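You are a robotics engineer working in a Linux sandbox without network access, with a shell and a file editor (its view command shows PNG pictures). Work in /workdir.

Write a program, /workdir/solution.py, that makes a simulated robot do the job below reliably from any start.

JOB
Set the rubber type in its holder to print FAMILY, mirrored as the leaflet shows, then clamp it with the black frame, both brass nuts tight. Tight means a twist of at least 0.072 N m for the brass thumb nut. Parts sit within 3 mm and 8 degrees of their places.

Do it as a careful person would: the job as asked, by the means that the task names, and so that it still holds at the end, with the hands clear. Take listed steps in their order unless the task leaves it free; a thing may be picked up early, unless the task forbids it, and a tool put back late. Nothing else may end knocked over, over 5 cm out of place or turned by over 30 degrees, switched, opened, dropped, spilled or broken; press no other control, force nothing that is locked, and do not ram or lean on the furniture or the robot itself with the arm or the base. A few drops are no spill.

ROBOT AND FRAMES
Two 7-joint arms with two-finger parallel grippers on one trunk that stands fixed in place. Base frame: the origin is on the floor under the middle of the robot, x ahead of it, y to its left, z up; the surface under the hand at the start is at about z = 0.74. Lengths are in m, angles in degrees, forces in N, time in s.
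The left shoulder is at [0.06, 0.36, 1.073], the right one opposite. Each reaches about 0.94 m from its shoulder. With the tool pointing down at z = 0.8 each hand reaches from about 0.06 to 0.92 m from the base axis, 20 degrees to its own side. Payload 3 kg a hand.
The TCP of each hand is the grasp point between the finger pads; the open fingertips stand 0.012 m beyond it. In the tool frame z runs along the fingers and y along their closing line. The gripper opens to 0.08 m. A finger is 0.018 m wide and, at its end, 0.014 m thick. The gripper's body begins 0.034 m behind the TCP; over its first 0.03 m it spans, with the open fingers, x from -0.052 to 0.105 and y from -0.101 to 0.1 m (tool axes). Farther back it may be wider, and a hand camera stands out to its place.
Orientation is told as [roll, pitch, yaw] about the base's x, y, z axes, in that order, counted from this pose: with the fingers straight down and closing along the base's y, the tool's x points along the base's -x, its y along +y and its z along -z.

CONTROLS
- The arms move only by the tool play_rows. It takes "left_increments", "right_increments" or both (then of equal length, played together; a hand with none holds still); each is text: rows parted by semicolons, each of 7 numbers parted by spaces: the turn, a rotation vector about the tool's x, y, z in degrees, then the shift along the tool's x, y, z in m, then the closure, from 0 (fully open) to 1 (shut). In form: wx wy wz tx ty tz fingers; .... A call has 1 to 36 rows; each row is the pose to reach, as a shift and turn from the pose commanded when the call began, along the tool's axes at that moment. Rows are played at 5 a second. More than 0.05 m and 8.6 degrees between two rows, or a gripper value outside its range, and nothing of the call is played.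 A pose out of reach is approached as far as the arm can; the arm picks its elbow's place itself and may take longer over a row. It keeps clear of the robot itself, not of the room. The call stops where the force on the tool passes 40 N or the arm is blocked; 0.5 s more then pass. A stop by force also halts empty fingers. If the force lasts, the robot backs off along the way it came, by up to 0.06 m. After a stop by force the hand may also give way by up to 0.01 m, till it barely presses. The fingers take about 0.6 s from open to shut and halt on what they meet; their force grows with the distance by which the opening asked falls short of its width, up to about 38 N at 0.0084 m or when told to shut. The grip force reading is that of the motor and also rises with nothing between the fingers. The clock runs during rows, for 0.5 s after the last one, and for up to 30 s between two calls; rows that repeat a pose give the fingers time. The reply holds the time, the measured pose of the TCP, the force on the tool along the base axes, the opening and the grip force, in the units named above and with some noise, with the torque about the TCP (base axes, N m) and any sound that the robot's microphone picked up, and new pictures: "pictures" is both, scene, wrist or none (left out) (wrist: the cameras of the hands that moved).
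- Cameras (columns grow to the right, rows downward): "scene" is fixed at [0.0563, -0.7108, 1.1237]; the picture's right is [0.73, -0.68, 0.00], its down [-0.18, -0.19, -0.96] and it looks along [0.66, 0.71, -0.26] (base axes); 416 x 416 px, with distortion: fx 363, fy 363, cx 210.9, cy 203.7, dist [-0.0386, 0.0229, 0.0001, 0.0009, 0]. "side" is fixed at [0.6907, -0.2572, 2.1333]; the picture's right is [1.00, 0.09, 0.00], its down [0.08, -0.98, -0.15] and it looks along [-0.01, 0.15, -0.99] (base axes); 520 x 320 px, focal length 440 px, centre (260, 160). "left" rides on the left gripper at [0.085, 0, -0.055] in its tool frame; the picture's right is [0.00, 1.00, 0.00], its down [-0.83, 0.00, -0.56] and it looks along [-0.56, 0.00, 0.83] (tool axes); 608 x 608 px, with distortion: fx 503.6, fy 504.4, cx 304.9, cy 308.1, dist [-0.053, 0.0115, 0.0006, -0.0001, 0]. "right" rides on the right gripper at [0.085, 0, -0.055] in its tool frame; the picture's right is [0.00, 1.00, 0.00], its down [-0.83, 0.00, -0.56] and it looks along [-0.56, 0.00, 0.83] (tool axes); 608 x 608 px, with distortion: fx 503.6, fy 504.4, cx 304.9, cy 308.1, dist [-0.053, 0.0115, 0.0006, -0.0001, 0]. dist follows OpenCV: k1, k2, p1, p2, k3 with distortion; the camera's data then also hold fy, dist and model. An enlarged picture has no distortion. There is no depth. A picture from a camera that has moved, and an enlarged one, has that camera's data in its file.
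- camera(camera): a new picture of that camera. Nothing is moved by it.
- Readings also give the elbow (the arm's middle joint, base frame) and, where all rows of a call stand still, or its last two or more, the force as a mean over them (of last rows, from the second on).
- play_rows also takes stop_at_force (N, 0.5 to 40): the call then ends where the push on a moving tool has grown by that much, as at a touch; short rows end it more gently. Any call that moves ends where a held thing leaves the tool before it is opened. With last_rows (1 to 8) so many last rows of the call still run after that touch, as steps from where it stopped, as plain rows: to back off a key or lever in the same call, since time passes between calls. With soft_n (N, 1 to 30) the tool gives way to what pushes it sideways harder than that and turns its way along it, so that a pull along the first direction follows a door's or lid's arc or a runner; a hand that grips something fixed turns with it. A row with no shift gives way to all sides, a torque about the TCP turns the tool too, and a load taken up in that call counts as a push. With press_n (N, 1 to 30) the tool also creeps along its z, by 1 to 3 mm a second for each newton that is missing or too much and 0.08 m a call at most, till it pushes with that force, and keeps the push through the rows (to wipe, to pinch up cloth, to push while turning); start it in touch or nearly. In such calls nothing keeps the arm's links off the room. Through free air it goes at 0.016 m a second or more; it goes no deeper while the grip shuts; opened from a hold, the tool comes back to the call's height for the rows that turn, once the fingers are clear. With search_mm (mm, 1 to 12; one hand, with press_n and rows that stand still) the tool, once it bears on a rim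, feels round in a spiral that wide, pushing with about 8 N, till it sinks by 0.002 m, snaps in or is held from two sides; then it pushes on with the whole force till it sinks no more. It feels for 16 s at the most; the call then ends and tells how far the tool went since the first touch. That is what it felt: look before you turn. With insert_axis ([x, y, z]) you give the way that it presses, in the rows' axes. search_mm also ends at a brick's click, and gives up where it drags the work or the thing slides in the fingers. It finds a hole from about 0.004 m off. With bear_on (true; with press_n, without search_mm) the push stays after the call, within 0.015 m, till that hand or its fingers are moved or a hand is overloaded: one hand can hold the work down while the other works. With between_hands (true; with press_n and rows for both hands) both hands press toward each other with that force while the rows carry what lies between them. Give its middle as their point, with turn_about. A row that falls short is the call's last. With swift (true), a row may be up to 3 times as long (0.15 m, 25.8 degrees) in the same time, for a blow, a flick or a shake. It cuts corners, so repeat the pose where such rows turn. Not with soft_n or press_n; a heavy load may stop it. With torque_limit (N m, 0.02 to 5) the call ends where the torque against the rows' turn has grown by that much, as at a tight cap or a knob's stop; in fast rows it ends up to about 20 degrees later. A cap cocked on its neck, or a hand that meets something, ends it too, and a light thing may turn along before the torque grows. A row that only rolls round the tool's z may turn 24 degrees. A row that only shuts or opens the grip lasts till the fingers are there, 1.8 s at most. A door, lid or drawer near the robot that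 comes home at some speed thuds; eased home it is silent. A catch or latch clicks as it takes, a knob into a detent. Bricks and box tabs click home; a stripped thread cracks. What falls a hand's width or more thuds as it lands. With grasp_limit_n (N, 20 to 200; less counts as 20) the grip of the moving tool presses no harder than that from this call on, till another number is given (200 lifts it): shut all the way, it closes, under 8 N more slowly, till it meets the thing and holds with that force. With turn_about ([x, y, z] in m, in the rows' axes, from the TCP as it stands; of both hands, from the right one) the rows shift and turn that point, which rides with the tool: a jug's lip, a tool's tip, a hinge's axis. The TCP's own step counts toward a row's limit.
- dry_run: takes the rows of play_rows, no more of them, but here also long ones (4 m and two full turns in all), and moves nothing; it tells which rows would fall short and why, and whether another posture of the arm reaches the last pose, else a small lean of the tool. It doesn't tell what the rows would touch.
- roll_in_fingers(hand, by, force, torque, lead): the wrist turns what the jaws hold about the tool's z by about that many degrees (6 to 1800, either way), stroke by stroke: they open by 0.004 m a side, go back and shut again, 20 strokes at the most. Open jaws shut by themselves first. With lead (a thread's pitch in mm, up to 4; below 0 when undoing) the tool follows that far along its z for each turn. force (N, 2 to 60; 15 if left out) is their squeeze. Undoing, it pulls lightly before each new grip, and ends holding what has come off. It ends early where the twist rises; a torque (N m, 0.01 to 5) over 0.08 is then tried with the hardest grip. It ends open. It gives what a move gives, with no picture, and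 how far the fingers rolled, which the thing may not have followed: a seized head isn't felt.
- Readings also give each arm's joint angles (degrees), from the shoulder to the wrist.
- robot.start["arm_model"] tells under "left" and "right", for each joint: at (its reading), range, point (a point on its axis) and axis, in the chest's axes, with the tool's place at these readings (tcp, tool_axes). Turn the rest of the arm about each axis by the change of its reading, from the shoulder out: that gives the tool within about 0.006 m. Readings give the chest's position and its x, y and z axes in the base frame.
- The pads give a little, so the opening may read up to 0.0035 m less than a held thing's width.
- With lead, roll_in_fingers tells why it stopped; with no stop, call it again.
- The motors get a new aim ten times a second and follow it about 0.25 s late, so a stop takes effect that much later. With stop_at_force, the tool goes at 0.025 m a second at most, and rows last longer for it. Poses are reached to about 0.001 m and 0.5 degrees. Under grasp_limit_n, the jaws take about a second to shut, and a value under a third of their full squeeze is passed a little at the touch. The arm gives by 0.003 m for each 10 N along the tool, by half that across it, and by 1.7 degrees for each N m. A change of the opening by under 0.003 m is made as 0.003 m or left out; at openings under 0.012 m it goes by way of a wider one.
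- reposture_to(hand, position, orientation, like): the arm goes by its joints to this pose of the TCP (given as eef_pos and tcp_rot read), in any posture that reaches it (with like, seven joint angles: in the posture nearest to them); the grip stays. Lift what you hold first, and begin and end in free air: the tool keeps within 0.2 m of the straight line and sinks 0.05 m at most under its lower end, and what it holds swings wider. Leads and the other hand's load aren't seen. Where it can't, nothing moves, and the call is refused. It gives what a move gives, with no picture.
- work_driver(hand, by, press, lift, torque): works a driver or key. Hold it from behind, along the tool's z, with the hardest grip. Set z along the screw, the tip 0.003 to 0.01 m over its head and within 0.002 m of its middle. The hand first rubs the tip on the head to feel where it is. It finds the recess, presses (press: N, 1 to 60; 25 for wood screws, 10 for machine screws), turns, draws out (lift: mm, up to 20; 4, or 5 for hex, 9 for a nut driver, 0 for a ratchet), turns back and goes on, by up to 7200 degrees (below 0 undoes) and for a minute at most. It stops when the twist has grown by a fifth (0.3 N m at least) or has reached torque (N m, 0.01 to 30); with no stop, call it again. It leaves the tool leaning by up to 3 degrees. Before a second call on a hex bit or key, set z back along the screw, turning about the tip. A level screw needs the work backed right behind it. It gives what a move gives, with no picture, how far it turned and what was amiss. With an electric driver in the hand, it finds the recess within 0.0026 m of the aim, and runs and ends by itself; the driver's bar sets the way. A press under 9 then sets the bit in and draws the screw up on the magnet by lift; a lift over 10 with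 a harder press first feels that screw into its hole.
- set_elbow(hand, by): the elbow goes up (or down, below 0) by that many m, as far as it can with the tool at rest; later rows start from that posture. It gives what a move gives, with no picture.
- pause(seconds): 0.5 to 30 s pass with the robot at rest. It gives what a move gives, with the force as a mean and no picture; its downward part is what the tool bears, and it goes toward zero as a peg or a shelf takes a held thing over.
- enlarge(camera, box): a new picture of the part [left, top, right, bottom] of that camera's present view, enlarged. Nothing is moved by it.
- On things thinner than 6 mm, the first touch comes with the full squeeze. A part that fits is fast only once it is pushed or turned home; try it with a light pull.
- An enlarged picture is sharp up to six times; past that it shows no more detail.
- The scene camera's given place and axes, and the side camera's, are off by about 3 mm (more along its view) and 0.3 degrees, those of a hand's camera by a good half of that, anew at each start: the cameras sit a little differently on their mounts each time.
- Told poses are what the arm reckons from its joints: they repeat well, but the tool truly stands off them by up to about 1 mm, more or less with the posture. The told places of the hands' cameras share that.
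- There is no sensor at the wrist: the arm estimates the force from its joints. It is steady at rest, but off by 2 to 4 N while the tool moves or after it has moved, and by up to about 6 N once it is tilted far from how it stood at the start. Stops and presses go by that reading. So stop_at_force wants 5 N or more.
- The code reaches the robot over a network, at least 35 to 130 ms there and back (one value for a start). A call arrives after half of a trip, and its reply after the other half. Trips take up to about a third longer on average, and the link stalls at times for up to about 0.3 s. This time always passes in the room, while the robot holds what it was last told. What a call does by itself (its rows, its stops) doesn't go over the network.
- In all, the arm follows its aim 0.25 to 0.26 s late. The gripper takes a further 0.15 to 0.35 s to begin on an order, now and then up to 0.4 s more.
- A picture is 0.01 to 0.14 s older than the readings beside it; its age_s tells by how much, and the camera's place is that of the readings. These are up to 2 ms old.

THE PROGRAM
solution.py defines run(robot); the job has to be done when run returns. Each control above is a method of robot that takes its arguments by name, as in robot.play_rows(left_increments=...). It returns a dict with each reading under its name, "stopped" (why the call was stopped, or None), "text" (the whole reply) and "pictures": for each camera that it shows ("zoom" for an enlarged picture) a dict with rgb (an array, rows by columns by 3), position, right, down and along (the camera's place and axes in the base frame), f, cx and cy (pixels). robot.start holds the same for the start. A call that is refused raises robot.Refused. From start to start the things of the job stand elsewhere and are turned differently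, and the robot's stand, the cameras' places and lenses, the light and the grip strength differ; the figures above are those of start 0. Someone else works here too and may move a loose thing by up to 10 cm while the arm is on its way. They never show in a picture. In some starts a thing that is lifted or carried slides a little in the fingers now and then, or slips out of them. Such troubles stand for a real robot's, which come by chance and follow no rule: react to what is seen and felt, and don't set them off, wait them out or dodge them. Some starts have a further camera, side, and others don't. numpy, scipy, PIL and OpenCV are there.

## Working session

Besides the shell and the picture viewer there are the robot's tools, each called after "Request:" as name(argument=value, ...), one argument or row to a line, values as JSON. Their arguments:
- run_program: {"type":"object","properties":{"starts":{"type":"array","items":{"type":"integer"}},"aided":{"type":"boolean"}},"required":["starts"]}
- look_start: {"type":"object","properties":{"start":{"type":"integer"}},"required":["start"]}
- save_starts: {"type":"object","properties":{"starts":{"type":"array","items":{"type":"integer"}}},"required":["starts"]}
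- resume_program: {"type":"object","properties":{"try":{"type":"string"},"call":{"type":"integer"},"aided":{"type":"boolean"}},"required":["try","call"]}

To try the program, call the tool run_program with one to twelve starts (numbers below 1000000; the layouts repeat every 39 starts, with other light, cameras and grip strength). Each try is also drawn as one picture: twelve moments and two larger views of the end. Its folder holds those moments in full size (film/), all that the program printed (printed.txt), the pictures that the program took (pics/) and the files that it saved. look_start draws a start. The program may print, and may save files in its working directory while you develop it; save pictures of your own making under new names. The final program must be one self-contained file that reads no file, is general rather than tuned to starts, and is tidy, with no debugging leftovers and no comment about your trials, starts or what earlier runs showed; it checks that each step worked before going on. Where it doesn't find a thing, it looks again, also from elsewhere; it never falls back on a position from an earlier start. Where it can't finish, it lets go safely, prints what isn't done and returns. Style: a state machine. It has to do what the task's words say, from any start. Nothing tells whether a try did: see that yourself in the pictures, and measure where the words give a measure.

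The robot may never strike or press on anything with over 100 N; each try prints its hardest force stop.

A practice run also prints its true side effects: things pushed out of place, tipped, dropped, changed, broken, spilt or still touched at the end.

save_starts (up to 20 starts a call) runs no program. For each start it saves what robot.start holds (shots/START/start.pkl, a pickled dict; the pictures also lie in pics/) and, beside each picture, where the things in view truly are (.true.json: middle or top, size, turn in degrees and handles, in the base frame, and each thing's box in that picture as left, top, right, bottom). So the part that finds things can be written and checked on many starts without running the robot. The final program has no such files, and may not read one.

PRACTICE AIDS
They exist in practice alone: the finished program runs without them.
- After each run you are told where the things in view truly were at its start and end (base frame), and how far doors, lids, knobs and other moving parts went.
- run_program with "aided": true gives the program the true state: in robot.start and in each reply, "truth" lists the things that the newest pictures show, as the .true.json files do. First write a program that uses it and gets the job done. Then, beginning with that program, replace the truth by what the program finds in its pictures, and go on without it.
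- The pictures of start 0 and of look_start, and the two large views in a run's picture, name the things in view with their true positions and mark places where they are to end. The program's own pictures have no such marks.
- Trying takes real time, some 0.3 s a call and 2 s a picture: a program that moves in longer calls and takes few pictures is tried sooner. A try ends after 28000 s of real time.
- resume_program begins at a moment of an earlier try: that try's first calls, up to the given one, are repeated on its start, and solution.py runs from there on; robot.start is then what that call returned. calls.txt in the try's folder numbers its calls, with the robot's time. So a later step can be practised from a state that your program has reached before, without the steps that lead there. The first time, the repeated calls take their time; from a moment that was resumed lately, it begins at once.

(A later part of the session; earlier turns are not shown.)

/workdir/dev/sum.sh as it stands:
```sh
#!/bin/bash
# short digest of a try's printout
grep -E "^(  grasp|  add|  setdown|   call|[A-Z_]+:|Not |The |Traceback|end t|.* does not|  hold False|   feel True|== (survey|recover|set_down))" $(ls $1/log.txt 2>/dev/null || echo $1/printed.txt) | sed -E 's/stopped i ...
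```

Request:
run_program(
  starts=[80,85,89,95,96,98,105,106,108,110,112,113],
)

```text
start 80: the program ran to its end; ended at 860 s after 280 calls; force stops 0; side effects: none; picture: runs/032_start80/film.png
truly, at the start (base frame, m): rubber type f middle [0.784, 0.164, 0.756], turned -166.0 degrees; rubber type a middle [0.593, -0.236, 0.765], turned -171.0 degrees; rubber type m middle [0.62, 0.317, 0.765], turned -115.0 degrees; rubber type i middle [0.788, -0.135, 0.756], turned 133.0 degrees; rubber type l middle [0.752, 0.358, 0.756], turned 61.0 degrees; rubber type y middle [0.697, -0.143, 0.765], turned 41.0 degrees; black clamp frame middle [0.705, 0.146, 0.753], turned 98.0 degrees; brass thumb nut middle [0.619, 0.205, 0.754], turned 32.0 degrees; brass thumb nut middle [0.714, -0.227, 0.754], turned 24.0 degrees; metal type holder middle [0.615, 0.03, 0.764], turned -90.0 degrees; rubber type board middle [0.64, 0.03, 0.748], turned -90.0 degrees
truly, at the end (base frame, m): rubber type f middle [0.616, -0.035, 0.774], turned -91.0 degrees; rubber type a middle [0.616, -0.009, 0.774], turned -89.0 degrees; rubber type m middle [0.615, 0.017, 0.774], turned -91.0 degrees; rubber type i middle [0.615, 0.043, 0.774], turned 90.0 degrees; rubber type l middle [0.615, 0.069, 0.774], turned -89.0 degrees; rubber type y middle [0.615, 0.095, 0.774], turned -90.0 degrees; black clamp frame middle [0.615, 0.03, 0.769], turned 91.0 degrees; brass thumb nut middle [0.614, 0.142, 0.778], turned 93.0 degrees; brass thumb nut middle [0.616, -0.082, 0.778], turned -4.0 degrees; foam sticker o middle [0.59, -0.605, 0.754], turned -90.0 degrees; foam sticker n middle [0.668, -0.605, 0.754], turned -90.0 degrees; red foam heart middle [0.587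, -0.539, 0.754], turned -90.0 degrees; foam sticker c middle [0.668, -0.539, 0.754], turned -90.0 degrees; blue foam flower middle [0.746, -0.605, 0.755], turned -90.0 degrees; foam sticker f middle [0.59, -0.473, 0.754], turned -90.0 degrees; foam sticker p middle [0.668, -0.473, 0.754], turned -90.0 degrees
The type is set and clamped.
end t 859.8 views 73 troubles 0

start 85: the program ran to its end; ended at 749 s after 228 calls; force stops 0; side effects: none; picture: runs/032_start85/film.png
truly, at the start (base frame, m): rubber type f middle [0.771, 0.237, 0.765], turned -62.0 degrees; rubber type a middle [0.759, -0.267, 0.765], turned -8.0 degrees; rubber type m middle [0.672, 0.332, 0.765], turned 25.0 degrees; rubber type i middle [0.759, -0.1, 0.765], turned -26.0 degrees; rubber type l middle [0.606, 0.279, 0.765], turned -14.0 degrees; rubber type y middle [0.672, -0.196, 0.765], turned -48.0 degrees; black clamp frame middle [0.785, 0.061, 0.753], turned -104.0 degrees; brass thumb nut middle [0.68, 0.23, 0.754], turned -90.0 degrees; brass thumb nut middle [0.694, -0.266, 0.754], turned 136.0 degrees; metal type holder middle [0.665, 0.03, 0.764], turned -90.0 degrees; rubber type board middle [0.69, 0.03, 0.748], turned -90.0 degrees; word stamp leaflet middle [0.96, 0.01, 0.873], turned -89.0 degrees; foam sticker f middle [0.64, -0.473, 0.754], turned -90.0 degrees; foam sticker p middle [0.718, -0.473, 0.754], turned -90.0 degrees
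truly, at the end (base frame, m): rubber type f middle [0.666, -0.035, 0.774], turned -90.0 degrees; rubber type a middle [0.666, -0.009, 0.774], turned -90.0 degrees; rubber type m middle [0.665, 0.017, 0.774], turned -90.0 degrees; rubber type i middle [0.665, 0.043, 0.774], turned -90.0 degrees; rubber type l middle [0.665, 0.069, 0.774], turned -90.0 degrees; rubber type y middle [0.665, 0.095, 0.774], turned -90.0 degrees; black clamp frame middle [0.665, 0.03, 0.769], turned 90.0 degrees; brass thumb nut middle [0.665, 0.142, 0.778], turned -23.0 degrees; brass thumb nut middle [0.666, -0.082, 0.778], turned 42.0 degrees; foam sticker o middle [0.64, -0.605, 0.754], turned -90.0 degrees; red foam heart middle [0.637, -0.539, 0.754], turned -90.0 degrees; foam sticker n middle [0.718, -0.605, 0.754], turned -90.0 degrees; foam sticker c middle [0.718, -0.539, 0.754], turned -90.0 degrees; foam sticker f middle [0.64, -0.473, 0.754], turned -90.0 degrees; foam sticker p middle [0.718, -0.473, 0.754], turned -90.0 degrees; blue foam flower middle [0.796, -0.605, 0.755], turned -90.0 degrees
The type is set and clamped.
end t 748.7 views 61 troubles 0

start 89: the program ran to its end; ended at 814 s after 241 calls; force stops 0; side effects: none; picture: runs/032_start89/film.png
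truly, at the start (base frame, m): rubber type f middle [0.697, 0.158, 0.765], turned -92.0 degrees; rubber type a middle [0.57, -0.257, 0.765], turned 102.0 degrees; rubber type m middle [0.539, 0.165, 0.765], turned 148.0 degrees; rubber type i middle [0.645, -0.265, 0.765], turned -85.0 degrees; rubber type l middle [0.548, 0.006, 0.765], turned 40.0 degrees; rubber type y middle [0.787, -0.269, 0.756], turned 139.0 degrees; black clamp frame middle [0.72, -0.07, 0.753], turned -90.0 degrees; brass thumb nut middle [0.707, 0.084, 0.754], turned 124.0 degrees; brass thumb nut middle [0.559, -0.143, 0.754], turned 135.0 degrees; metal type holder middle [0.615, -0.07, 0.764], turned -90.0 degrees; rubber type board middle [0.64, -0.07, 0.748], turned -90.0 degrees
truly, at the end (base frame, m): rubber type f middle [0.615, -0.135, 0.774], turned -90.0 degrees; rubber type a middle [0.615, -0.11, 0.774], turned -90.0 degrees; rubber type m middle [0.615, -0.084, 0.774], turned -90.0 degrees; rubber type i middle [0.615, -0.057, 0.774], turned 90.0 degrees; rubber type l middle [0.616, -0.032, 0.774], turned -90.0 degrees; rubber type y middle [0.616, -0.006, 0.774], turned -90.0 degrees; black clamp frame middle [0.615, -0.07, 0.769], turned -90.0 degrees; brass thumb nut middle [0.616, 0.041, 0.778], turned -6.0 degrees; brass thumb nut middle [0.614, -0.183, 0.778], turned -23.0 degrees; red foam heart middle [0.587, -0.639, 0.754], turned -90.0 degrees; foam sticker o middle [0.59, -0.705, 0.754], turned -90.0 degrees; foam sticker f middle [0.59, -0.573, 0.754], turned -90.0 degrees; foam sticker c middle [0.668, -0.639, 0.754], turned -90.0 degrees; foam sticker n middle [0.668, -0.705, 0.754], turned -90.0 degrees; foam sticker p middle [0.668, -0.573, 0.754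], turned -90.0 degrees; foam sticker u middle [0.746, -0.639, 0.754], turned -90.0 degrees
The type is set and clamped.
end t 813.9 views 65 troubles 0

start 95: the program ran to its end; ended at 1253 s after 554 calls; force stops 0; side effects: none; picture: runs/032_start95/film.png
truly, at the start (base frame, m): rubber type f middle [0.688, 0.135, 0.765], turned -3.0 degrees; rubber type a middle [0.652, -0.348, 0.765], turned -15.0 degrees; rubber type m middle [0.584, 0.108, 0.765], turned 122.0 degrees; rubber type i middle [0.62, -0.289, 0.765], turned 26.0 degrees; rubber type l middle [0.759, 0.234, 0.765], turned -105.0 degrees; rubber type y middle [0.689, -0.236, 0.765], turned 80.0 degrees; black clamp frame middle [0.715, -0.034, 0.753], turned 101.0 degrees; brass thumb nut middle [0.63, 0.13, 0.754], turned -90.0 degrees; brass thumb nut middle [0.56, -0.257, 0.754], turned 90.0 degrees; metal type holder middle [0.615, -0.07, 0.764], turned -90.0 degrees; rubber type board middle [0.64, -0.07, 0.748], turned -90.0 degrees; word stamp leaflet middle [0.902, -0.095, 0.873], turned -91.0 degrees
truly, at the end (base frame, m): rubber type f middle [0.616, -0.136, 0.775], turned -90.0 degrees; rubber type a middle [0.615, -0.11, 0.775], turned -90.0 degrees; rubber type m middle [0.446, -0.034, 0.756], turned 105.0 degrees; rubber type i middle [0.615, -0.057, 0.775], turned 90.0 degrees; rubber type l middle [0.616, -0.032, 0.775], turned -90.0 degrees; rubber type y middle [0.615, -0.006, 0.775], turned -90.0 degrees; black clamp frame middle [0.715, -0.034, 0.753], turned 101.0 degrees; brass thumb nut middle [0.63, 0.13, 0.754], turned -90.0 degrees; brass thumb nut middle [0.56, -0.257, 0.754], turned 90.0 degrees; red foam heart middle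 [0.587, -0.639, 0.754], turned -90.0 degrees; foam sticker o middle [0.59, -0.705, 0.754], turned -90.0 degrees; foam sticker f middle [0.59, -0.573, 0.754], turned -90.0 degrees; foam sticker c middle [0.668, -0.639, 0.754], turned -90.0 degrees; foam sticker n middle [0.668, -0.705, 0.754], turned -90.0 degrees; foam sticker p middle [0.668, -0.573, 0.754], turned -90.0 degrees; foam sticker u middle [0.746, -0.639, 0.754], turned -90.0 degrees
BRING: stopped in row 5 (right hand): the held thing left the tool; the commanded pose is now the measured one
LIFT: stopped in row 5 (left hand): the held thing left the tool; the commanded pose is now the measured one
M is no longer in its place.
SET_DOWN: stopped in row 4 (right hand): the held thing left the tool; the commanded pose is now the measured one
Not in place: M, frame, nut, nut.
end t 1253.3 views 156 troubles 3

start 96: the program ran to its end; ended at 781 s after 243 calls; force stops 0; side effects: none; picture: runs/032_start96/film.png
truly, at the start (base frame, m): rubber type f middle [0.628, 0.25, 0.765], turned 55.0 degrees; rubber type a middle [0.784, -0.298, 0.756], turned 148.0 degrees; rubber type m middle [0.697, 0.289, 0.765], turned 163.0 degrees; rubber type i middle [0.784, 0.0, 0.76], turned 55.0 degrees; rubber type l middle [0.582, 0.301, 0.765], turned 111.0 degrees; rubber type y middle [0.71, -0.132, 0.765], turned -61.0 degrees; black clamp frame middle [0.72, 0.03, 0.753], turned -90.0 degrees; brass thumb nut middle [0.695, 0.188, 0.754], turned 42.0 degrees; brass thumb nut middle [0.593, -0.236, 0.754], turned 140.0 degrees; metal type holder middle [0.615, 0.03, 0.764], turned -90.0 degrees; rubber type board middle [0.64, 0.03, 0.748], turned -90.0 degrees; foam sticker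 f middle [0.59, -0.473, 0.754], turned -90.0 degrees; foam sticker p middle [0.668, -0.473, 0.754], turned -90.0 degrees; word stamp leaflet middle [0.915, 0.03, 0.873], turned -90.0 degrees
truly, at the end (base frame, m): rubber type f middle [0.614, -0.035, 0.774], turned -90.0 degrees; rubber type a middle [0.614, -0.01, 0.774], turned -90.0 degrees; rubber type m middle [0.614, 0.017, 0.774], turned -90.0 degrees; rubber type i middle [0.614, 0.042, 0.774], turned 90.0 degrees; rubber type l middle [0.614, 0.068, 0.774], turned -90.0 degrees; rubber type y middle [0.614, 0.094, 0.774], turned -90.0 degrees; black clamp frame middle [0.613, 0.029, 0.769], turned -90.0 degrees; brass thumb nut middle [0.614, 0.141, 0.778], turned 74.0 degrees; brass thumb nut middle [0.614, -0.083, 0.778], turned 35.0 degrees; foam sticker o middle [0.59, -0.605, 0.754], turned -90.0 degrees; foam sticker n middle [0.668, -0.605, 0.754], turned -90.0 degrees; red foam heart middle [0.587, -0.539, 0.754], turned -90.0 degrees; foam sticker c middle [0.668, -0.539, 0.754], turned -90.0 degrees; foam sticker f middle [0.59, -0.473, 0.754], turned -90.0 degrees; blue foam flower middle [0.746, -0.605, 0.755], turned -90.0 degrees; foam sticker p middle [0.668, -0.473, 0.754], turned -90.0 degrees
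The type is set and clamped.
end t 781.2 views 65 troubles 0

start 98: the program ran to its end; ended at 751 s after 233 calls; force stops 0; side effects: none; picture: runs/032_start98/film.png
truly, at the start (base frame, m): rubber type f middle [0.781, 0.054, 0.765], turned -168.0 degrees; rubber type a middle [0.6, -0.363, 0.765], turned -20.0 degrees; rubber type m middle [0.8, 0.126, 0.765], turned 31.0 degrees; rubber type i middle [0.694, -0.341, 0.765], turned -129.0 degrees; rubber type l middle [0.657, 0.036, 0.765], turned -101.0 degrees; rubber type y middle [0.832, -0.329, 0.76], turned -122.0 degrees; black clamp frame middle [0.755, -0.155, 0.753], turned 78.0 degrees; brass thumb nut middle [0.72, 0.05, 0.754], turned 42.0 degrees; brass thumb nut middle [0.64, -0.309, 0.754], turned -179.0 degrees; metal type holder middle [0.665, -0.12, 0.764], turned -90.0 degrees; rubber type board middle [0.69, -0.12, 0.748], turned -90.0 degrees; foam sticker f middle [0.64, -0.623, 0.754], turned -90.0 degrees
truly, at the end (base frame, m): rubber type f middle [0.665, -0.186, 0.774], turned -90.0 degrees; rubber type a middle [0.665, -0.16, 0.774], turned -90.0 degrees; rubber type m middle [0.665, -0.134, 0.774], turned -90.0 degrees; rubber type i middle [0.665, -0.108, 0.774], turned -90.0 degrees; rubber type l middle [0.665, -0.082, 0.774], turned -90.0 degrees; rubber type y middle [0.665, -0.056, 0.774], turned -90.0 degrees; black clamp frame middle [0.664, -0.121, 0.769], turned 90.0 degrees; brass thumb nut middle [0.665, -0.009, 0.778], turned 11.0 degrees; brass thumb nut middle [0.664, -0.233, 0.778], turned 141.0 degrees; foam sticker f middle [0.64, -0.623, 0.754], turned -90.0 degrees; red foam heart middle [0.637, -0.689, 0.754],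 turned -90.0 degrees; foam sticker o middle [0.64, -0.755, 0.754], turned -90.0 degrees; foam sticker p middle [0.718, -0.623, 0.754], turned -90.0 degrees; foam sticker c middle [0.718, -0.689, 0.754], turned -90.0 degrees; foam sticker n middle [0.718, -0.755, 0.754], turned -90.0 degrees; foam sticker r middle [0.796, -0.623, 0.754], turned -90.0 degrees
The type is set and clamped.
end t 751.2 views 66 troubles 0

start 105: the program ran to its end; ended at 1103 s after 381 calls; force stops 0; side effects: none; picture: runs/032_start105/film.png
truly, at the start (base frame, m): rubber type f middle [0.747, 0.17, 0.765], turned -42.0 degrees; rubber type a middle [0.57, -0.345, 0.76], turned -167.0 degrees; rubber type m middle [0.711, 0.247, 0.765], turned 78.0 degrees; rubber type i middle [0.785, -0.191, 0.76], turned 61.0 degrees; rubber type l middle [0.534, 0.184, 0.765], turned -142.0 degrees; rubber type y middle [0.72, -0.23, 0.765], turned 15.0 degrees; black clamp frame middle [0.72, -0.02, 0.753], turned -90.0 degrees; brass thumb nut middle [0.783, 0.045, 0.745], turned 167.0 degrees; brass thumb nut middle [0.547, -0.183, 0.754], turned 117.0 degrees; metal type holder middle [0.615, -0.02, 0.764], turned -90.0 degrees; rubber type board middle [0.64, -0.02, 0.748], turned -90.0 degrees
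truly, at the end (base frame, m): rubber type f middle [0.615, -0.085, 0.774], turned -90.0 degrees; rubber type a middle [0.615, -0.059, 0.774], turned -90.0 degrees; rubber type m middle [0.615, -0.033, 0.774], turned -90.0 degrees; rubber type i middle [0.615, -0.006, 0.774], turned 90.0 degrees; rubber type l middle [0.615, 0.019, 0.774], turned -90.0 degrees; rubber type y middle [0.614, 0.045, 0.774], turned -89.0 degrees; black clamp frame middle [0.615, -0.02, 0.769], turned -90.0 degrees; brass thumb nut middle [0.614, 0.092, 0.778], turned 130.0 degrees; brass thumb nut middle [0.615, -0.132, 0.778], turned -73.0 degrees; foam sticker o middle [0.59, -0.655, 0.754], turned -90.0 degrees; red foam heart middle [0.587, -0.589, 0.754], turned -90.0 degrees; foam sticker n middle [0.668, -0.655, 0.754], turned -90.0 degrees; foam sticker c middle [0.668, -0.589, 0.754], turned -90.0 degrees; foam sticker f middle [0.59, -0.523, 0.754], turned -90.0 degrees; foam sticker p middle [0.668, -0.523, 0.754], turned -90.0 degrees; blue foam flower middle [0.746, -0.655, 0.755], turned -90.0 degrees
BRING: stopped in row 6 (right hand): the held thing left the tool; the commanded pose is now the measured one
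BRING: stopped in row 5 (left hand): the held thing left the tool; the commanded pose is now the measured one
SET_DOWN: stopped in row 11 (left hand): the held thing left the tool; the commanded pose is now the measured one
SET_DOWN: stopped in row 5 (right hand): the held thing left the tool; the commanded pose is now the measured one
The type is set and clamped.
end t 1103.0 views 106 troubles 4

start 106: the program ran to its end; ended at 876 s after 262 calls; force stops 0; side effects: none; picture: runs/032_start106/film.png
truly, at the start (base frame, m): rubber type f middle [0.731, 0.148, 0.765], turned 16.0 degrees; rubber type a middle [0.591, -0.245, 0.765], turned 52.0 degrees; rubber type m middle [0.546, -0.034, 0.765], turned -104.0 degrees; rubber type i middle [0.695, -0.296, 0.765], turned -172.0 degrees; rubber type l middle [0.776, 0.207, 0.761], turned -59.0 degrees; rubber type y middle [0.783, -0.271, 0.76], turned 69.0 degrees; black clamp frame middle [0.72, -0.07, 0.753], turned -90.0 degrees; brass thumb nut middle [0.791, -0.006, 0.745], turned -110.0 degrees; brass thumb nut middle [0.577, -0.317, 0.754], turned -30.0 degrees; metal type holder middle [0.615, -0.07, 0.764], turned -90.0 degrees; rubber type board middle [0.64, -0.07, 0.748], turned -90.0 degrees
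truly, at the end (base frame, m): rubber type f middle [0.615, -0.135, 0.774], turned -90.0 degrees; rubber type a middle [0.615, -0.11, 0.774], turned -90.0 degrees; rubber type m middle [0.615, -0.083, 0.774], turned -90.0 degrees; rubber type i middle [0.615, -0.058, 0.774], turned 90.0 degrees; rubber type l middle [0.614, -0.031, 0.774], turned -90.0 degrees; rubber type y middle [0.615, -0.006, 0.774], turned -90.0 degrees; black clamp frame middle [0.615, -0.071, 0.769], turned -90.0 degrees; brass thumb nut middle [0.615, -0.183, 0.778], turned 131.0 degrees; brass thumb nut middle [0.615, 0.041, 0.778], turned -142.0 degrees; red foam heart middle [0.587, -0.639, 0.754], turned -90.0 degrees; foam sticker o middle [0.59, -0.705, 0.754], turned -90.0 degrees; foam sticker f middle [0.59, -0.573, 0.754], turned -90.0 degrees; foam sticker c middle [0.668, -0.639, 0.754], turned -90.0 degrees; foam sticker n middle [0.668, -0.705, 0.754], turned -90.0 degrees; foam sticker p middle [0.668, -0.573, 0.754], turned -90.0 degrees; foam sticker u middle [0.746, -0.639, 0.754], turned -90.0 degrees
The type is set and clamped.
end t 876.2 views 70 troubles 0

start 108: the program ran to its end; ended at 1015 s after 335 calls; force stops 0; side effects: none; picture: runs/032_start108/film.png
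truly, at the start (base frame, m): rubber type f middle [0.784, -0.114, 0.756], turned 141.0 degrees; rubber type a middle [0.653, -0.51, 0.751], turned -54.0 degrees; rubber type m middle [0.753, 0.089, 0.765], turned 17.0 degrees; rubber type i middle [0.796, -0.347, 0.751], turned 43.0 degrees; rubber type l middle [0.547, 0.042, 0.765], turned -2.0 degrees; rubber type y middle [0.79, -0.305, 0.756], turned -19.0 degrees; black clamp frame middle [0.72, -0.17, 0.753], turned -90.0 degrees; brass thumb nut middle [0.671, -0.076, 0.754], turned -174.0 degrees; brass thumb nut middle [0.545, -0.132, 0.754], turned -11.0 degrees; metal type holder middle [0.615, -0.17, 0.764], turned -90.0 degrees; rubber type board middle [0.64, -0.17, 0.748], turned -90.0 degrees
truly, at the end (base frame, m): rubber type f middle [0.614, -0.236, 0.774], turned -90.0 degrees; rubber type a middle [0.614, -0.21, 0.774], turned -90.0 degrees; rubber type m middle [0.615, -0.184, 0.774], turned -90.0 degrees; rubber type i middle [0.615, -0.158, 0.774], turned -90.0 degrees; rubber type l middle [0.615, -0.131, 0.774], turned -90.0 degrees; rubber type y middle [0.615, -0.106, 0.774], turned -90.0 degrees; black clamp frame middle [0.614, -0.171, 0.769], turned -90.0 degrees; brass thumb nut middle [0.614, -0.283, 0.778], turned -9.0 degrees; brass thumb nut middle [0.614, -0.059, 0.778], turned 169.0 degrees; foam sticker f middle [0.59, -0.673, 0.754], turned -90.0 degrees; foam sticker p middle [0.668, -0.673, 0.754], turned -90.0 degrees; red foam heart middle [0.587, -0.739, 0.754], turned -90.0 degrees; foam sticker c middle [0.668, -0.739, 0.754], turned -90.0 degrees; foam sticker o middle [0.59, -0.805, 0.754], turned -90.0 degrees; foam sticker r middle [0.746, -0.673, 0.754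], turned -90.0 degrees; foam sticker n middle [0.668, -0.805, 0.754], turned -90.0 degrees
The type is set and clamped.
end t 1015.5 views 91 troubles 0

start 110: the program ran to its end; ended at 855 s after 262 calls; force stops 0; side effects: none; picture: runs/032_start110/film.png
truly, at the start (base frame, m): rubber type f middle [0.783, 0.101, 0.756], turned -81.0 degrees; rubber type a middle [0.779, -0.361, 0.761], turned -65.0 degrees; rubber type m middle [0.659, 0.233, 0.765], turned 40.0 degrees; rubber type i middle [0.785, -0.259, 0.76], turned 63.0 degrees; rubber type l middle [0.584, 0.207, 0.765], turned 115.0 degrees; rubber type y middle [0.784, -0.179, 0.756], turned 160.0 degrees; black clamp frame middle [0.72, -0.07, 0.753], turned -90.0 degrees; brass thumb nut middle [0.64, 0.089, 0.754], turned 12.0 degrees; brass thumb nut middle [0.615, -0.237, 0.754], turned -50.0 degrees; metal type holder middle [0.615, -0.07, 0.764], turned -90.0 degrees; rubber type board middle [0.64, -0.07, 0.748], turned -90.0 degrees; foam sticker f middle [0.59, -0.573, 0.754], turned -90.0 degrees; foam sticker p middle [0.668, -0.573, 0.754], turned -90.0 degrees
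truly, at the end (base frame, m): rubber type f middle [0.615, -0.136, 0.774], turned -90.0 degrees; rubber type a middle [0.614, -0.11, 0.774], turned -90.0 degrees; rubber type m middle [0.615, -0.084, 0.774], turned -90.0 degrees; rubber type i middle [0.615, -0.058, 0.774], turned -90.0 degrees; rubber type l middle [0.615, -0.032, 0.774], turned -91.0 degrees; rubber type y middle [0.615, -0.006, 0.774], turned -90.0 degrees; black clamp frame middle [0.615, -0.071, 0.769], turned -90.0 degrees; brass thumb nut middle [0.614, -0.183, 0.778], turned -70.0 degrees; brass thumb nut middle [0.615, 0.041, 0.778], turned -144.0 degrees; red foam heart middle [0.587, -0.639, 0.754], turned -90.0 degrees; foam sticker o middle [0.59, -0.705, 0.754], turned -90.0 degrees; foam sticker f middle [0.59, -0.573, 0.754], turned -90.0 degrees; foam sticker c middle [0.668, -0.639, 0.754], turned -90.0 degrees; foam sticker n middle [0.668, -0.705, 0.754], turned -90.0 degrees; foam sticker p middle [0.668, -0.573, 0.754], turned -90.0 degrees; foam sticker u middle [0.746, -0.639, 0.754], turned -90.0 degrees
The type is set and clamped.
end t 855.0 views 69 troubles 0

start 112: the program ran to its end; ended at 978 s after 321 calls; force stops 0; side effects: none; picture: runs/032_start112/film.png
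truly, at the start (base frame, m): rubber type f middle [0.786, 0.122, 0.765], turned 94.0 degrees; rubber type a middle [0.59, -0.171, 0.765], turned -10.0 degrees; rubber type m middle [0.718, 0.172, 0.765], turned 64.0 degrees; rubber type i middle [0.843, -0.237, 0.751], turned 26.0 degrees; rubber type l middle [0.789, 0.262, 0.751], turned 118.0 degrees; rubber type y middle [0.829, -0.18, 0.761], turned 125.0 degrees; black clamp frame middle [0.77, -0.07, 0.753], turned -90.0 degrees; brass thumb nut middle [0.834, 0.01, 0.745], turned 30.0 degrees; brass thumb nut middle [0.6, -0.315, 0.754], turned -68.0 degrees; metal type holder middle [0.665, -0.07, 0.764], turned -90.0 degrees; rubber type board middle [0.69, -0.07, 0.748], turned -90.0 degrees
truly, at the end (base frame, m): rubber type f middle [0.665, -0.136, 0.774], turned -90.0 degrees; rubber type a middle [0.664, -0.11, 0.774], turned -90.0 degrees; rubber type m middle [0.664, -0.084, 0.774], turned -90.0 degrees; rubber type i middle [0.664, -0.058, 0.774], turned -91.0 degrees; rubber type l middle [0.664, -0.032, 0.774], turned -90.0 degrees; rubber type y middle [0.665, -0.006, 0.774], turned -90.0 degrees; black clamp frame middle [0.664, -0.072, 0.769], turned -90.0 degrees; brass thumb nut middle [0.664, 0.041, 0.778], turned 178.0 degrees; brass thumb nut middle [0.665, -0.183, 0.778], turned -27.0 degrees; red foam heart middle [0.637, -0.639, 0.754], turned -90.0 degrees; foam sticker o middle [0.64, -0.705, 0.754], turned -90.0 degrees; foam sticker f middle [0.64, -0.573, 0.754], turned -90.0 degrees; foam sticker c middle [0.718, -0.639, 0.754], turned -90.0 degrees; foam sticker n middle [0.718, -0.705, 0.754], turned -90.0 degrees; foam sticker p middle [0.718, -0.573, 0.754], turned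 -90.0 degrees; foam sticker u middle [0.796, -0.639, 0.754], turned -90.0 degrees
The type is set and clamped.
end t 978.0 views 84 troubles 0

start 113: the program ran to its end; ended at 1206 s after 434 calls; force stops 0; side effects: none; picture: runs/032_start113/film.png
truly, at the start (base frame, m): rubber type f middle [0.844, -0.089, 0.751], turned -38.0 degrees; rubber type a middle [0.619, -0.289, 0.765], turned 116.0 degrees; rubber type m middle [0.627, 0.067, 0.765], turned 162.0 degrees; rubber type i middle [0.705, -0.293, 0.765], turned -177.0 degrees; rubber type l middle [0.65, 0.166, 0.765], turned -112.0 degrees; rubber type y middle [0.838, -0.297, 0.756], turned -179.0 degrees; black clamp frame middle [0.77, -0.12, 0.753], turned -90.0 degrees; brass thumb nut middle [0.834, -0.131, 0.745], turned -1.0 degrees; brass thumb nut middle [0.588, -0.144, 0.754], turned 179.0 degrees; metal type holder middle [0.665, -0.12, 0.764], turned -90.0 degrees; rubber type board middle [0.69, -0.12, 0.748], turned -90.0 degrees; foam sticker p middle [0.718, -0.623, 0.754], turned -90.0 degrees
truly, at the end (base frame, m): rubber type f middle [0.664, -0.185, 0.774], turned -90.0 degrees; rubber type a middle [0.664, -0.159, 0.774], turned -90.0 degrees; rubber type m middle [0.665, -0.133, 0.774], turned -90.0 degrees; rubber type i middle [0.665, -0.108, 0.774], turned 90.0 degrees; rubber type l middle [0.665, -0.082, 0.774], turned -91.0 degrees; rubber type y middle [0.665, -0.056, 0.774], turned -90.0 degrees; black clamp frame middle [0.664, -0.12, 0.769], turned -90.0 degrees; brass thumb nut middle [0.665, -0.009, 0.778], turned -171.0 degrees; brass thumb nut middle [0.664, -0.233, 0.778], turned -35.0 degrees; foam sticker f middle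 [0.64, -0.623, 0.754], turned -90.0 degrees; red foam heart middle [0.637, -0.689, 0.754], turned -90.0 degrees; foam sticker o middle [0.64, -0.755, 0.754], turned -90.0 degrees; foam sticker p middle [0.718, -0.623, 0.754], turned -90.0 degrees; foam sticker c middle [0.718, -0.689, 0.754], turned -90.0 degrees; foam sticker n middle [0.718, -0.755, 0.754], turned -90.0 degrees; foam sticker r middle [0.796, -0.623, 0.754], turned -90.0 degrees
LIFT: stopped in row 5 (left hand): the held thing left the tool; the commanded pose is now the measured one
LIFT: stopped in row 5 (left hand): the held thing left the tool; the commanded pose is now the measured one
LIFT: stopped in row 5 (left hand): the held thing left the tool; the commanded pose is now the measured one
SET_DOWN: stopped in row 12 (right hand): the held thing left the tool; the commanded pose is now the measured one
SET_DOWN: stopped in row 20 (left hand): the held thing left the tool; the commanded pose is now the measured one
LIFT: stopped in row 5 (right hand): the held thing left the tool; the commanded pose is now the measured one
The type is set and clamped.
end t 1206.1 views 123 troubles 6
```

```bash
cd /workdir; ls runs | tail -20; dev/sum.sh runs/032_start95 170 | head -150
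```

```text
029_start86
029_start87
029_start88
029_start91
029_start93
029_start94
030_start111
031_start109
032_start105
032_start106
032_start108
032_start110
032_start112
032_start113
032_start80
032_start85
032_start89
032_start95
032_start96
032_start98
   call reposture_to  -> None  [0.5789,-0.6387,0.9297] open 0.08 F [-1.5, 0.4, 0.3]
   call reposture_to  -> None  [0.5804,0.641,0.9295] open 0.08 F [-0.2, -1.6, -0.4]
== survey t19 call10 cpu5
  add frame [0.7145,-0.0312,0.7537] tilt0 yaw101
  add M [0.5825,0.1104,0.7654] tilt0 yaw122
  add Y [0.6885,-0.2335,0.7654] tilt0 yaw81
  add A [0.6512,-0.3457,0.7654] tilt0 yaw-15
  add F [0.6863,0.1374,0.7654] tilt0 yaw-2
  add L [0.76,0.2347,0.7606] tilt0 yaw-106
  add nut [0.632,0.1304,0.7464] tilt0 yaw-59
  add nut [0.56,-0.2547,0.7554] tilt0 yaw51
  add I [0.6192,-0.2865,0.7654] tilt0 yaw26
  grasp F [0.6863,0.1374,0.7654] tilt0 yaw-2 -> right c0.1 [0.6863,0.1374,0.7722] y178 p12 r0 w36
  grasp A [0.6512,-0.3457,0.7654] tilt0 yaw-15 -> right c0.0 [0.6512,-0.3457,0.7706] y165 p0 r0 w36
   feel True err[0.5,-0.1,5.2] F[-1.5, -0.7, 0.1]
   call play_rows search -> SANK  [0.6129,-0.1086,0.7808] open 0.024 F [-0.7, 0.8, 0.0]
  grasp M [0.5825,0.1104,0.7654] tilt0 yaw122 -> right c0.0 [0.5825,0.1104,0.7706] y-58 p0 r0 w36
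  grasp I [0.6192,-0.2865,0.7654] tilt0 yaw26 -> right c0.0 [0.6192,-0.2865,0.7706] y26 p0 r0 w36
== set_down t238 call112 cpu60
  setdown [0.4459,-0.0418,0.7806] y90 p-21 r0 tilt 1
  setdown [0.4448,-0.0281,0.7778] y90 p-27 r0 tilt 2
   call reposture_to  -> None  [0.5787,-0.6384,0.9297] open 0.08 F [-1.6, -1.1, -1.1]
  add I [0.4446,-0.0346,0.7564] tilt0 yaw92
  grasp I [0.4446,-0.0346,0.7564] tilt0 yaw92 -> right c0.0 [0.4446,-0.0346,0.7616] y92 p0 r0 w36
   call play_rows  -> the held thing left the tool  [0.5498,-0.048,0.8255] open 0.0 F [-2.6, 0.6, -0.5]
BRING: the held thing left the tool
== recover t283 call131 cpu68
== survey t285 call133 cpu68
  add None [0.5041,-0.0405,0.7562] tilt94 yaw-178
  grasp None [0.5041,-0.0405,0.7562] tilt94 yaw-178 -> right c11.7 [0.5043,-0.0416,0.7623] y11 p-0 r-4 w37
== set_down t319 call147 cpu82
  setdown [0.4468,-0.0336,0.7572] y-0 p27 r0 tilt 90
  setdown [0.4466,-0.0334,0.7574] y-0 p24 r0 tilt 90
  add None [0.4452,-0.0335,0.7518] tilt90 yaw61
  grasp None [0.4452,-0.0335,0.7518] tilt90 yaw61 -> left c6.9 [0.4453,-0.0268,0.7578] y-90 p-27 r0 w36
  grasp I [0.4477,-0.0295,0.7518] tilt90 yaw95 -> left c6.6 [0.4475,-0.0228,0.7578] y-89 p-27 r0 w36
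== set_down t357 call166 cpu88
  setdown [0.4445,-0.0375,0.7671] y-90 p46 r0 tilt 17
  setdown [0.4442,-0.0246,0.7572] y-90 p10 r0 tilt 90
   feel True err[0.1,-0.3,13.5] F[0.2, 0.3, -0.6]
== survey t376 call177 cpu98
  add None [0.4447,-0.0213,0.7518] tilt90 yaw55
  grasp None [0.4447,-0.0213,0.7518] tilt90 yaw55 -> left c6.6 [0.4448,-0.0146,0.7578] y-91 p-27 r0 w36
  grasp I [0.4444,-0.0187,0.7513] tilt90 yaw-94 -> left c6.6 [0.4445,-0.012,0.7573] y-90 p-27 r0 w36
== set_down t415 call193 cpu105
  setdown [0.4445,-0.0373,0.7667] y-90 p46 r0 tilt 17
  setdown [0.4444,-0.0375,0.7672] y-90 p46 r0 tilt 17
  add I [0.4465,-0.0423,0.7564] tilt0 yaw99
  grasp I [0.4465,-0.0423,0.7564] tilt0 yaw99 -> left c0.0 [0.4465,-0.0423,0.7616] y-81 p0 r0 w36
== set_down t451 call211 cpu112
  setdown [0.4444,-0.03,0.7778] y-90 p-5 r0 tilt 0
  setdown [0.4444,-0.0302,0.7777] y-90 p-4 r0 tilt 0
  add I [0.4451,-0.0325,0.7564] tilt0 yaw94
  grasp I [0.4451,-0.0325,0.7564] tilt0 yaw94 -> left c0.0 [0.4451,-0.0325,0.7616] y-86 p0 r0 w36
   feel True err[0.6,-0.2,2.2] F[-1.3, -0.8, 0.9]
   call play_rows search -> None  [0.6134,-0.0571,0.8048] open 0.0236 F [-2.6, 2.4, 9.7]
   call play_rows search -> None  [0.6096,-0.0586,0.8053] open 0.0236 F [-0.5, 1.8, 8.7]
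   feel True err[0.7,0.6,10.2] F[0.3, -0.3, 0.8]
   call play_rows search -> SANK  [0.6162,-0.0564,0.783] open 0.0236 F [-0.7, 0.4, -0.4]
   call play_rows search -> None  [0.6167,-0.0543,0.7802] open 0.0236 F [2.8, -3.1, 4.1]
  grasp L [0.76,0.2347,0.7606] tilt0 yaw-106 -> left c0.0 [0.76,0.2347,0.7658] y-106 p0 r0 w36
   call play_rows  -> the held thing left the tool  [0.7601,0.2328,0.8103] open 0.0 F [-1.3, -1.1, -1.8]
LIFT: the held thing left the tool
== recover t562 call248 cpu120
== survey t565 call250 cpu120
  add L [0.7601,0.2342,0.7654] tilt0 yaw-107
  grasp L [0.7601,0.2342,0.7654] tilt0 yaw-107 -> left c0.0 [0.7601,0.2342,0.7706] y-107 p0 r0 w36
  grasp Y [0.6885,-0.2335,0.7654] tilt0 yaw81 -> right c0.4 [0.6885,-0.2335,0.7722] y-99 p12 r0 w36
   call reposture_to  -> None  [0.5811,0.6401,0.9292] open 0.0346 F [-1.0, -0.8, -1.4]
   feel True err[0.9,-0.1,6.1] F[-2.1, 0.8, 1.7]
   call play_rows search -> SANK  [0.6137,-0.0044,0.7826] open 0.024 F [-0.9, 0.5, 1.4]
== survey t659 call299 cpu132
  add None [0.6154,-0.082,0.7771] tilt90 yaw-11
  grasp None [0.6154,-0.082,0.7771] tilt90 yaw-11 -> None
  grasp drag ('right', '[0.6194,-0.0815,0.803] y-90 p35 r0', '[-70.,0.,0.]')
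   feel True err[0.1,0.1,5.4] F[-1.9, 0.0, 1.7]
== survey t705 call316 cpu155
  add None [0.5828,-0.0735,0.7975] tilt48 yaw-102
  grasp None [0.5828,-0.0735,0.7975] tilt48 yaw-102 -> right c5.2 [0.5776,-0.0706,0.8028] y-12 p-0 r-18 w31
== survey t746 call330 cpu167
  add None [0.6001,-0.0806,0.7839] tilt95 yaw175
  grasp None [0.6001,-0.0806,0.7839] tilt95 yaw175 -> right c29.2 [0.6001,-0.0775,0.7836] y80 p0 r0 w47
== set_down t779 call344 cpu179
  setdown [0.4454,-0.0305,0.7559] y75 p2 r0 tilt 101
  setdown [0.4392,-0.0285,0.7596] y150 p46 r0 tilt 90
   feel True err[0.6,-0.3,0.4] F[-2.8, -0.6, 2.8]
  add None [0.4308,-0.0287,0.7564] tilt180 yaw-134
  grasp None [0.4308,-0.0287,0.7564] tilt180 yaw-134 -> right c17.2 [0.4308,-0.0287,0.7542] y-134 p0 r0 w36
== set_down t825 call362 cpu188
  setdown [0.4445,-0.0336,0.7546] y105 p-0 r0 tilt 180
  setdown [0.4443,-0.0327,0.755] y105 p-2 r0 tilt 180
  add None [0.4444,-0.0322,0.7564] tilt180 yaw105
  grasp None [0.4444,-0.0322,0.7564] tilt180 yaw105 -> right c17.2 [0.4444,-0.0322,0.7542] y-165 p0 r0 w31
== set_down t863 call378 cpu194
  setdown [0.4452,-0.0334,0.7545] y-165 p0 r0 tilt 180
  setdown [0.444,-0.0338,0.7539] y-165 p-0 r0 tilt 180
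  add None [0.4429,-0.0343,0.7564] tilt180 yaw105
  grasp None [0.4429,-0.0343,0.7564] tilt180 yaw105 -> right c17.2 [0.4429,-0.0343,0.7542] y105 p0 r0 w36
== set_down t899 call394 cpu201
  setdown [0.4445,-0.0336,0.7545] y105 p0 r0 tilt 180
  setdown [0.4444,-0.033,0.7549] y105 p-2 r0 tilt 180
  add None [0.4441,-0.0322,0.7564] tilt180 yaw106
  grasp None [0.4441,-0.0322,0.7564] tilt180 yaw106 -> right c17.2 [0.4441,-0.0322,0.7542] y106 p0 r0 w36
== set_down t932 call410 cpu208
  setdown [0.4446,-0.0338,0.7541] y105 p-0 r0 tilt 180
  setdown [0.4446,-0.0338,0.7544] y105 p-3 r0 tilt 180
  add None [0.4437,-0.0333,0.7564] tilt180 yaw104
  grasp None [0.4437,-0.0333,0.7564] tilt180 yaw104 -> right c17.2 [0.4437,-0.0333,0.7542] y-166 p0 r0 w31
== set_down t968 call426 cpu215
  setdown [0.4445,-0.0336,0.7543] y-165 p0 r0 tilt 180
   call play_rows  -> the held thing left the tool  [0.4446,-0.0332,0.7992] open 0.0 F [-2.9, 0.7, 1.9]
SET_DOWN: the held thing left the tool
== recover t969 call427 cpu216
== survey t972 call429 cpu216
   call reposture_to  -> None  [0.5791,-0.6382,0.9304] open 0.08 F [-1.8, 0.8, -1.0]
  add None [0.4444,-0.0336,0.7564] tilt180 yaw105
  grasp None [0.4444,-0.0336,0.7564] tilt180 yaw105 -> right c17.2 [0.4444,-0.0336,0.7542] y105 p0 r0 w36
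== set_down t1014 call445 cpu226
  setdown [0.4446,-0.0337,0.7543] y105 p-0 r0 tilt 180
  setdown [0.4445,-0.0336,0.7551] y105 p-3 r0 tilt 180
  add None [0.4441,-0.0325,0.7564] tilt180 yaw105
  grasp None [0.4441,-0.0325,0.7564] tilt180 yaw105 -> right c17.2 [0.4441,-0.0325,0.7542] y105 p0 r0 w36
== set_down t1049 call461 cpu235
  setdown [0.4445,-0.0335,0.7547] y105 p-0 r0 tilt 180
  setdown [0.4445,-0.0334,0.7555] y105 p-3 r0 tilt 180
  add None [0.4443,-0.0325,0.7564] tilt180 yaw107
  grasp None [0.4443,-0.0325,0.7564] tilt180 yaw107 -> right c17.2 [0.4443,-0.0325,0.7542] y17 p0 r0 w31
== set_down t1082 call477 cpu245
  setdown [0.4445,-0.0336,0.7544] y15 p-0 r0 tilt 180
  setdown [0.4462,-0.0331,0.7545] y15 p-1 r0 tilt 180
  add None [0.4462,-0.0334,0.7564] tilt180 yaw105
  grasp None [0.4462,-0.0334,0.7564] tilt180 yaw105 -> right c17.2 [0.4462,-0.0334,0.7542] y105 p0 r0 w36
== set_down t1115 call493 cpu253
  setdown [0.4445,-0.0336,0.7546] y105 p-0 r0 tilt 180
  setdown [0.4443,-0.0329,0.7551] y105 p-3 r0 tilt 180
  add None [0.4438,-0.0324,0.7564] tilt180 yaw105
  grasp None [0.4438,-0.0324,0.7564] tilt180 yaw105 -> right c17.2 [0.4438,-0.0324,0.7542] y105 p0 r0 w36
== set_down t1149 call509 cpu260
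  setdown [0.4446,-0.0338,0.7541] y105 p-0 r0 tilt 180
  setdown [0.4446,-0.0338,0.7549] y105 p-3 r0 tilt 180
   feel True err[0.2,-0.4,5.] F[-1.9, 0.3, 1.8]
  add None [0.4436,-0.0327,0.7564] tilt180 yaw106
  grasp None [0.4436,-0.0327,0.7564] tilt180 yaw106 -> right c17.2 [0.4436,-0.0327,0.7542] y-164 p0 r0 w31
== set_down t1185 call525 cpu268
  setdown [0.4438,-0.0338,0.7541] y-165 p-0 r0 tilt 180
  setdown [0.443,-0.034,0.7536] y-165 p-0 r0 tilt 180
   call reposture_to  -> None  [0.579,-0.6388,0.9304] open 0.08 F [-2.7, 1.3, 0.4]
  add None [0.4434,-0.0336,0.7564] tilt180 yaw105
  grasp None [0.4434,-0.0336,0.7564] tilt180 yaw105 -> right c17.2 [0.4434,-0.0336,0.7542] y105 p0 r0 w36
== set_down t1227 call543 cpu275
```

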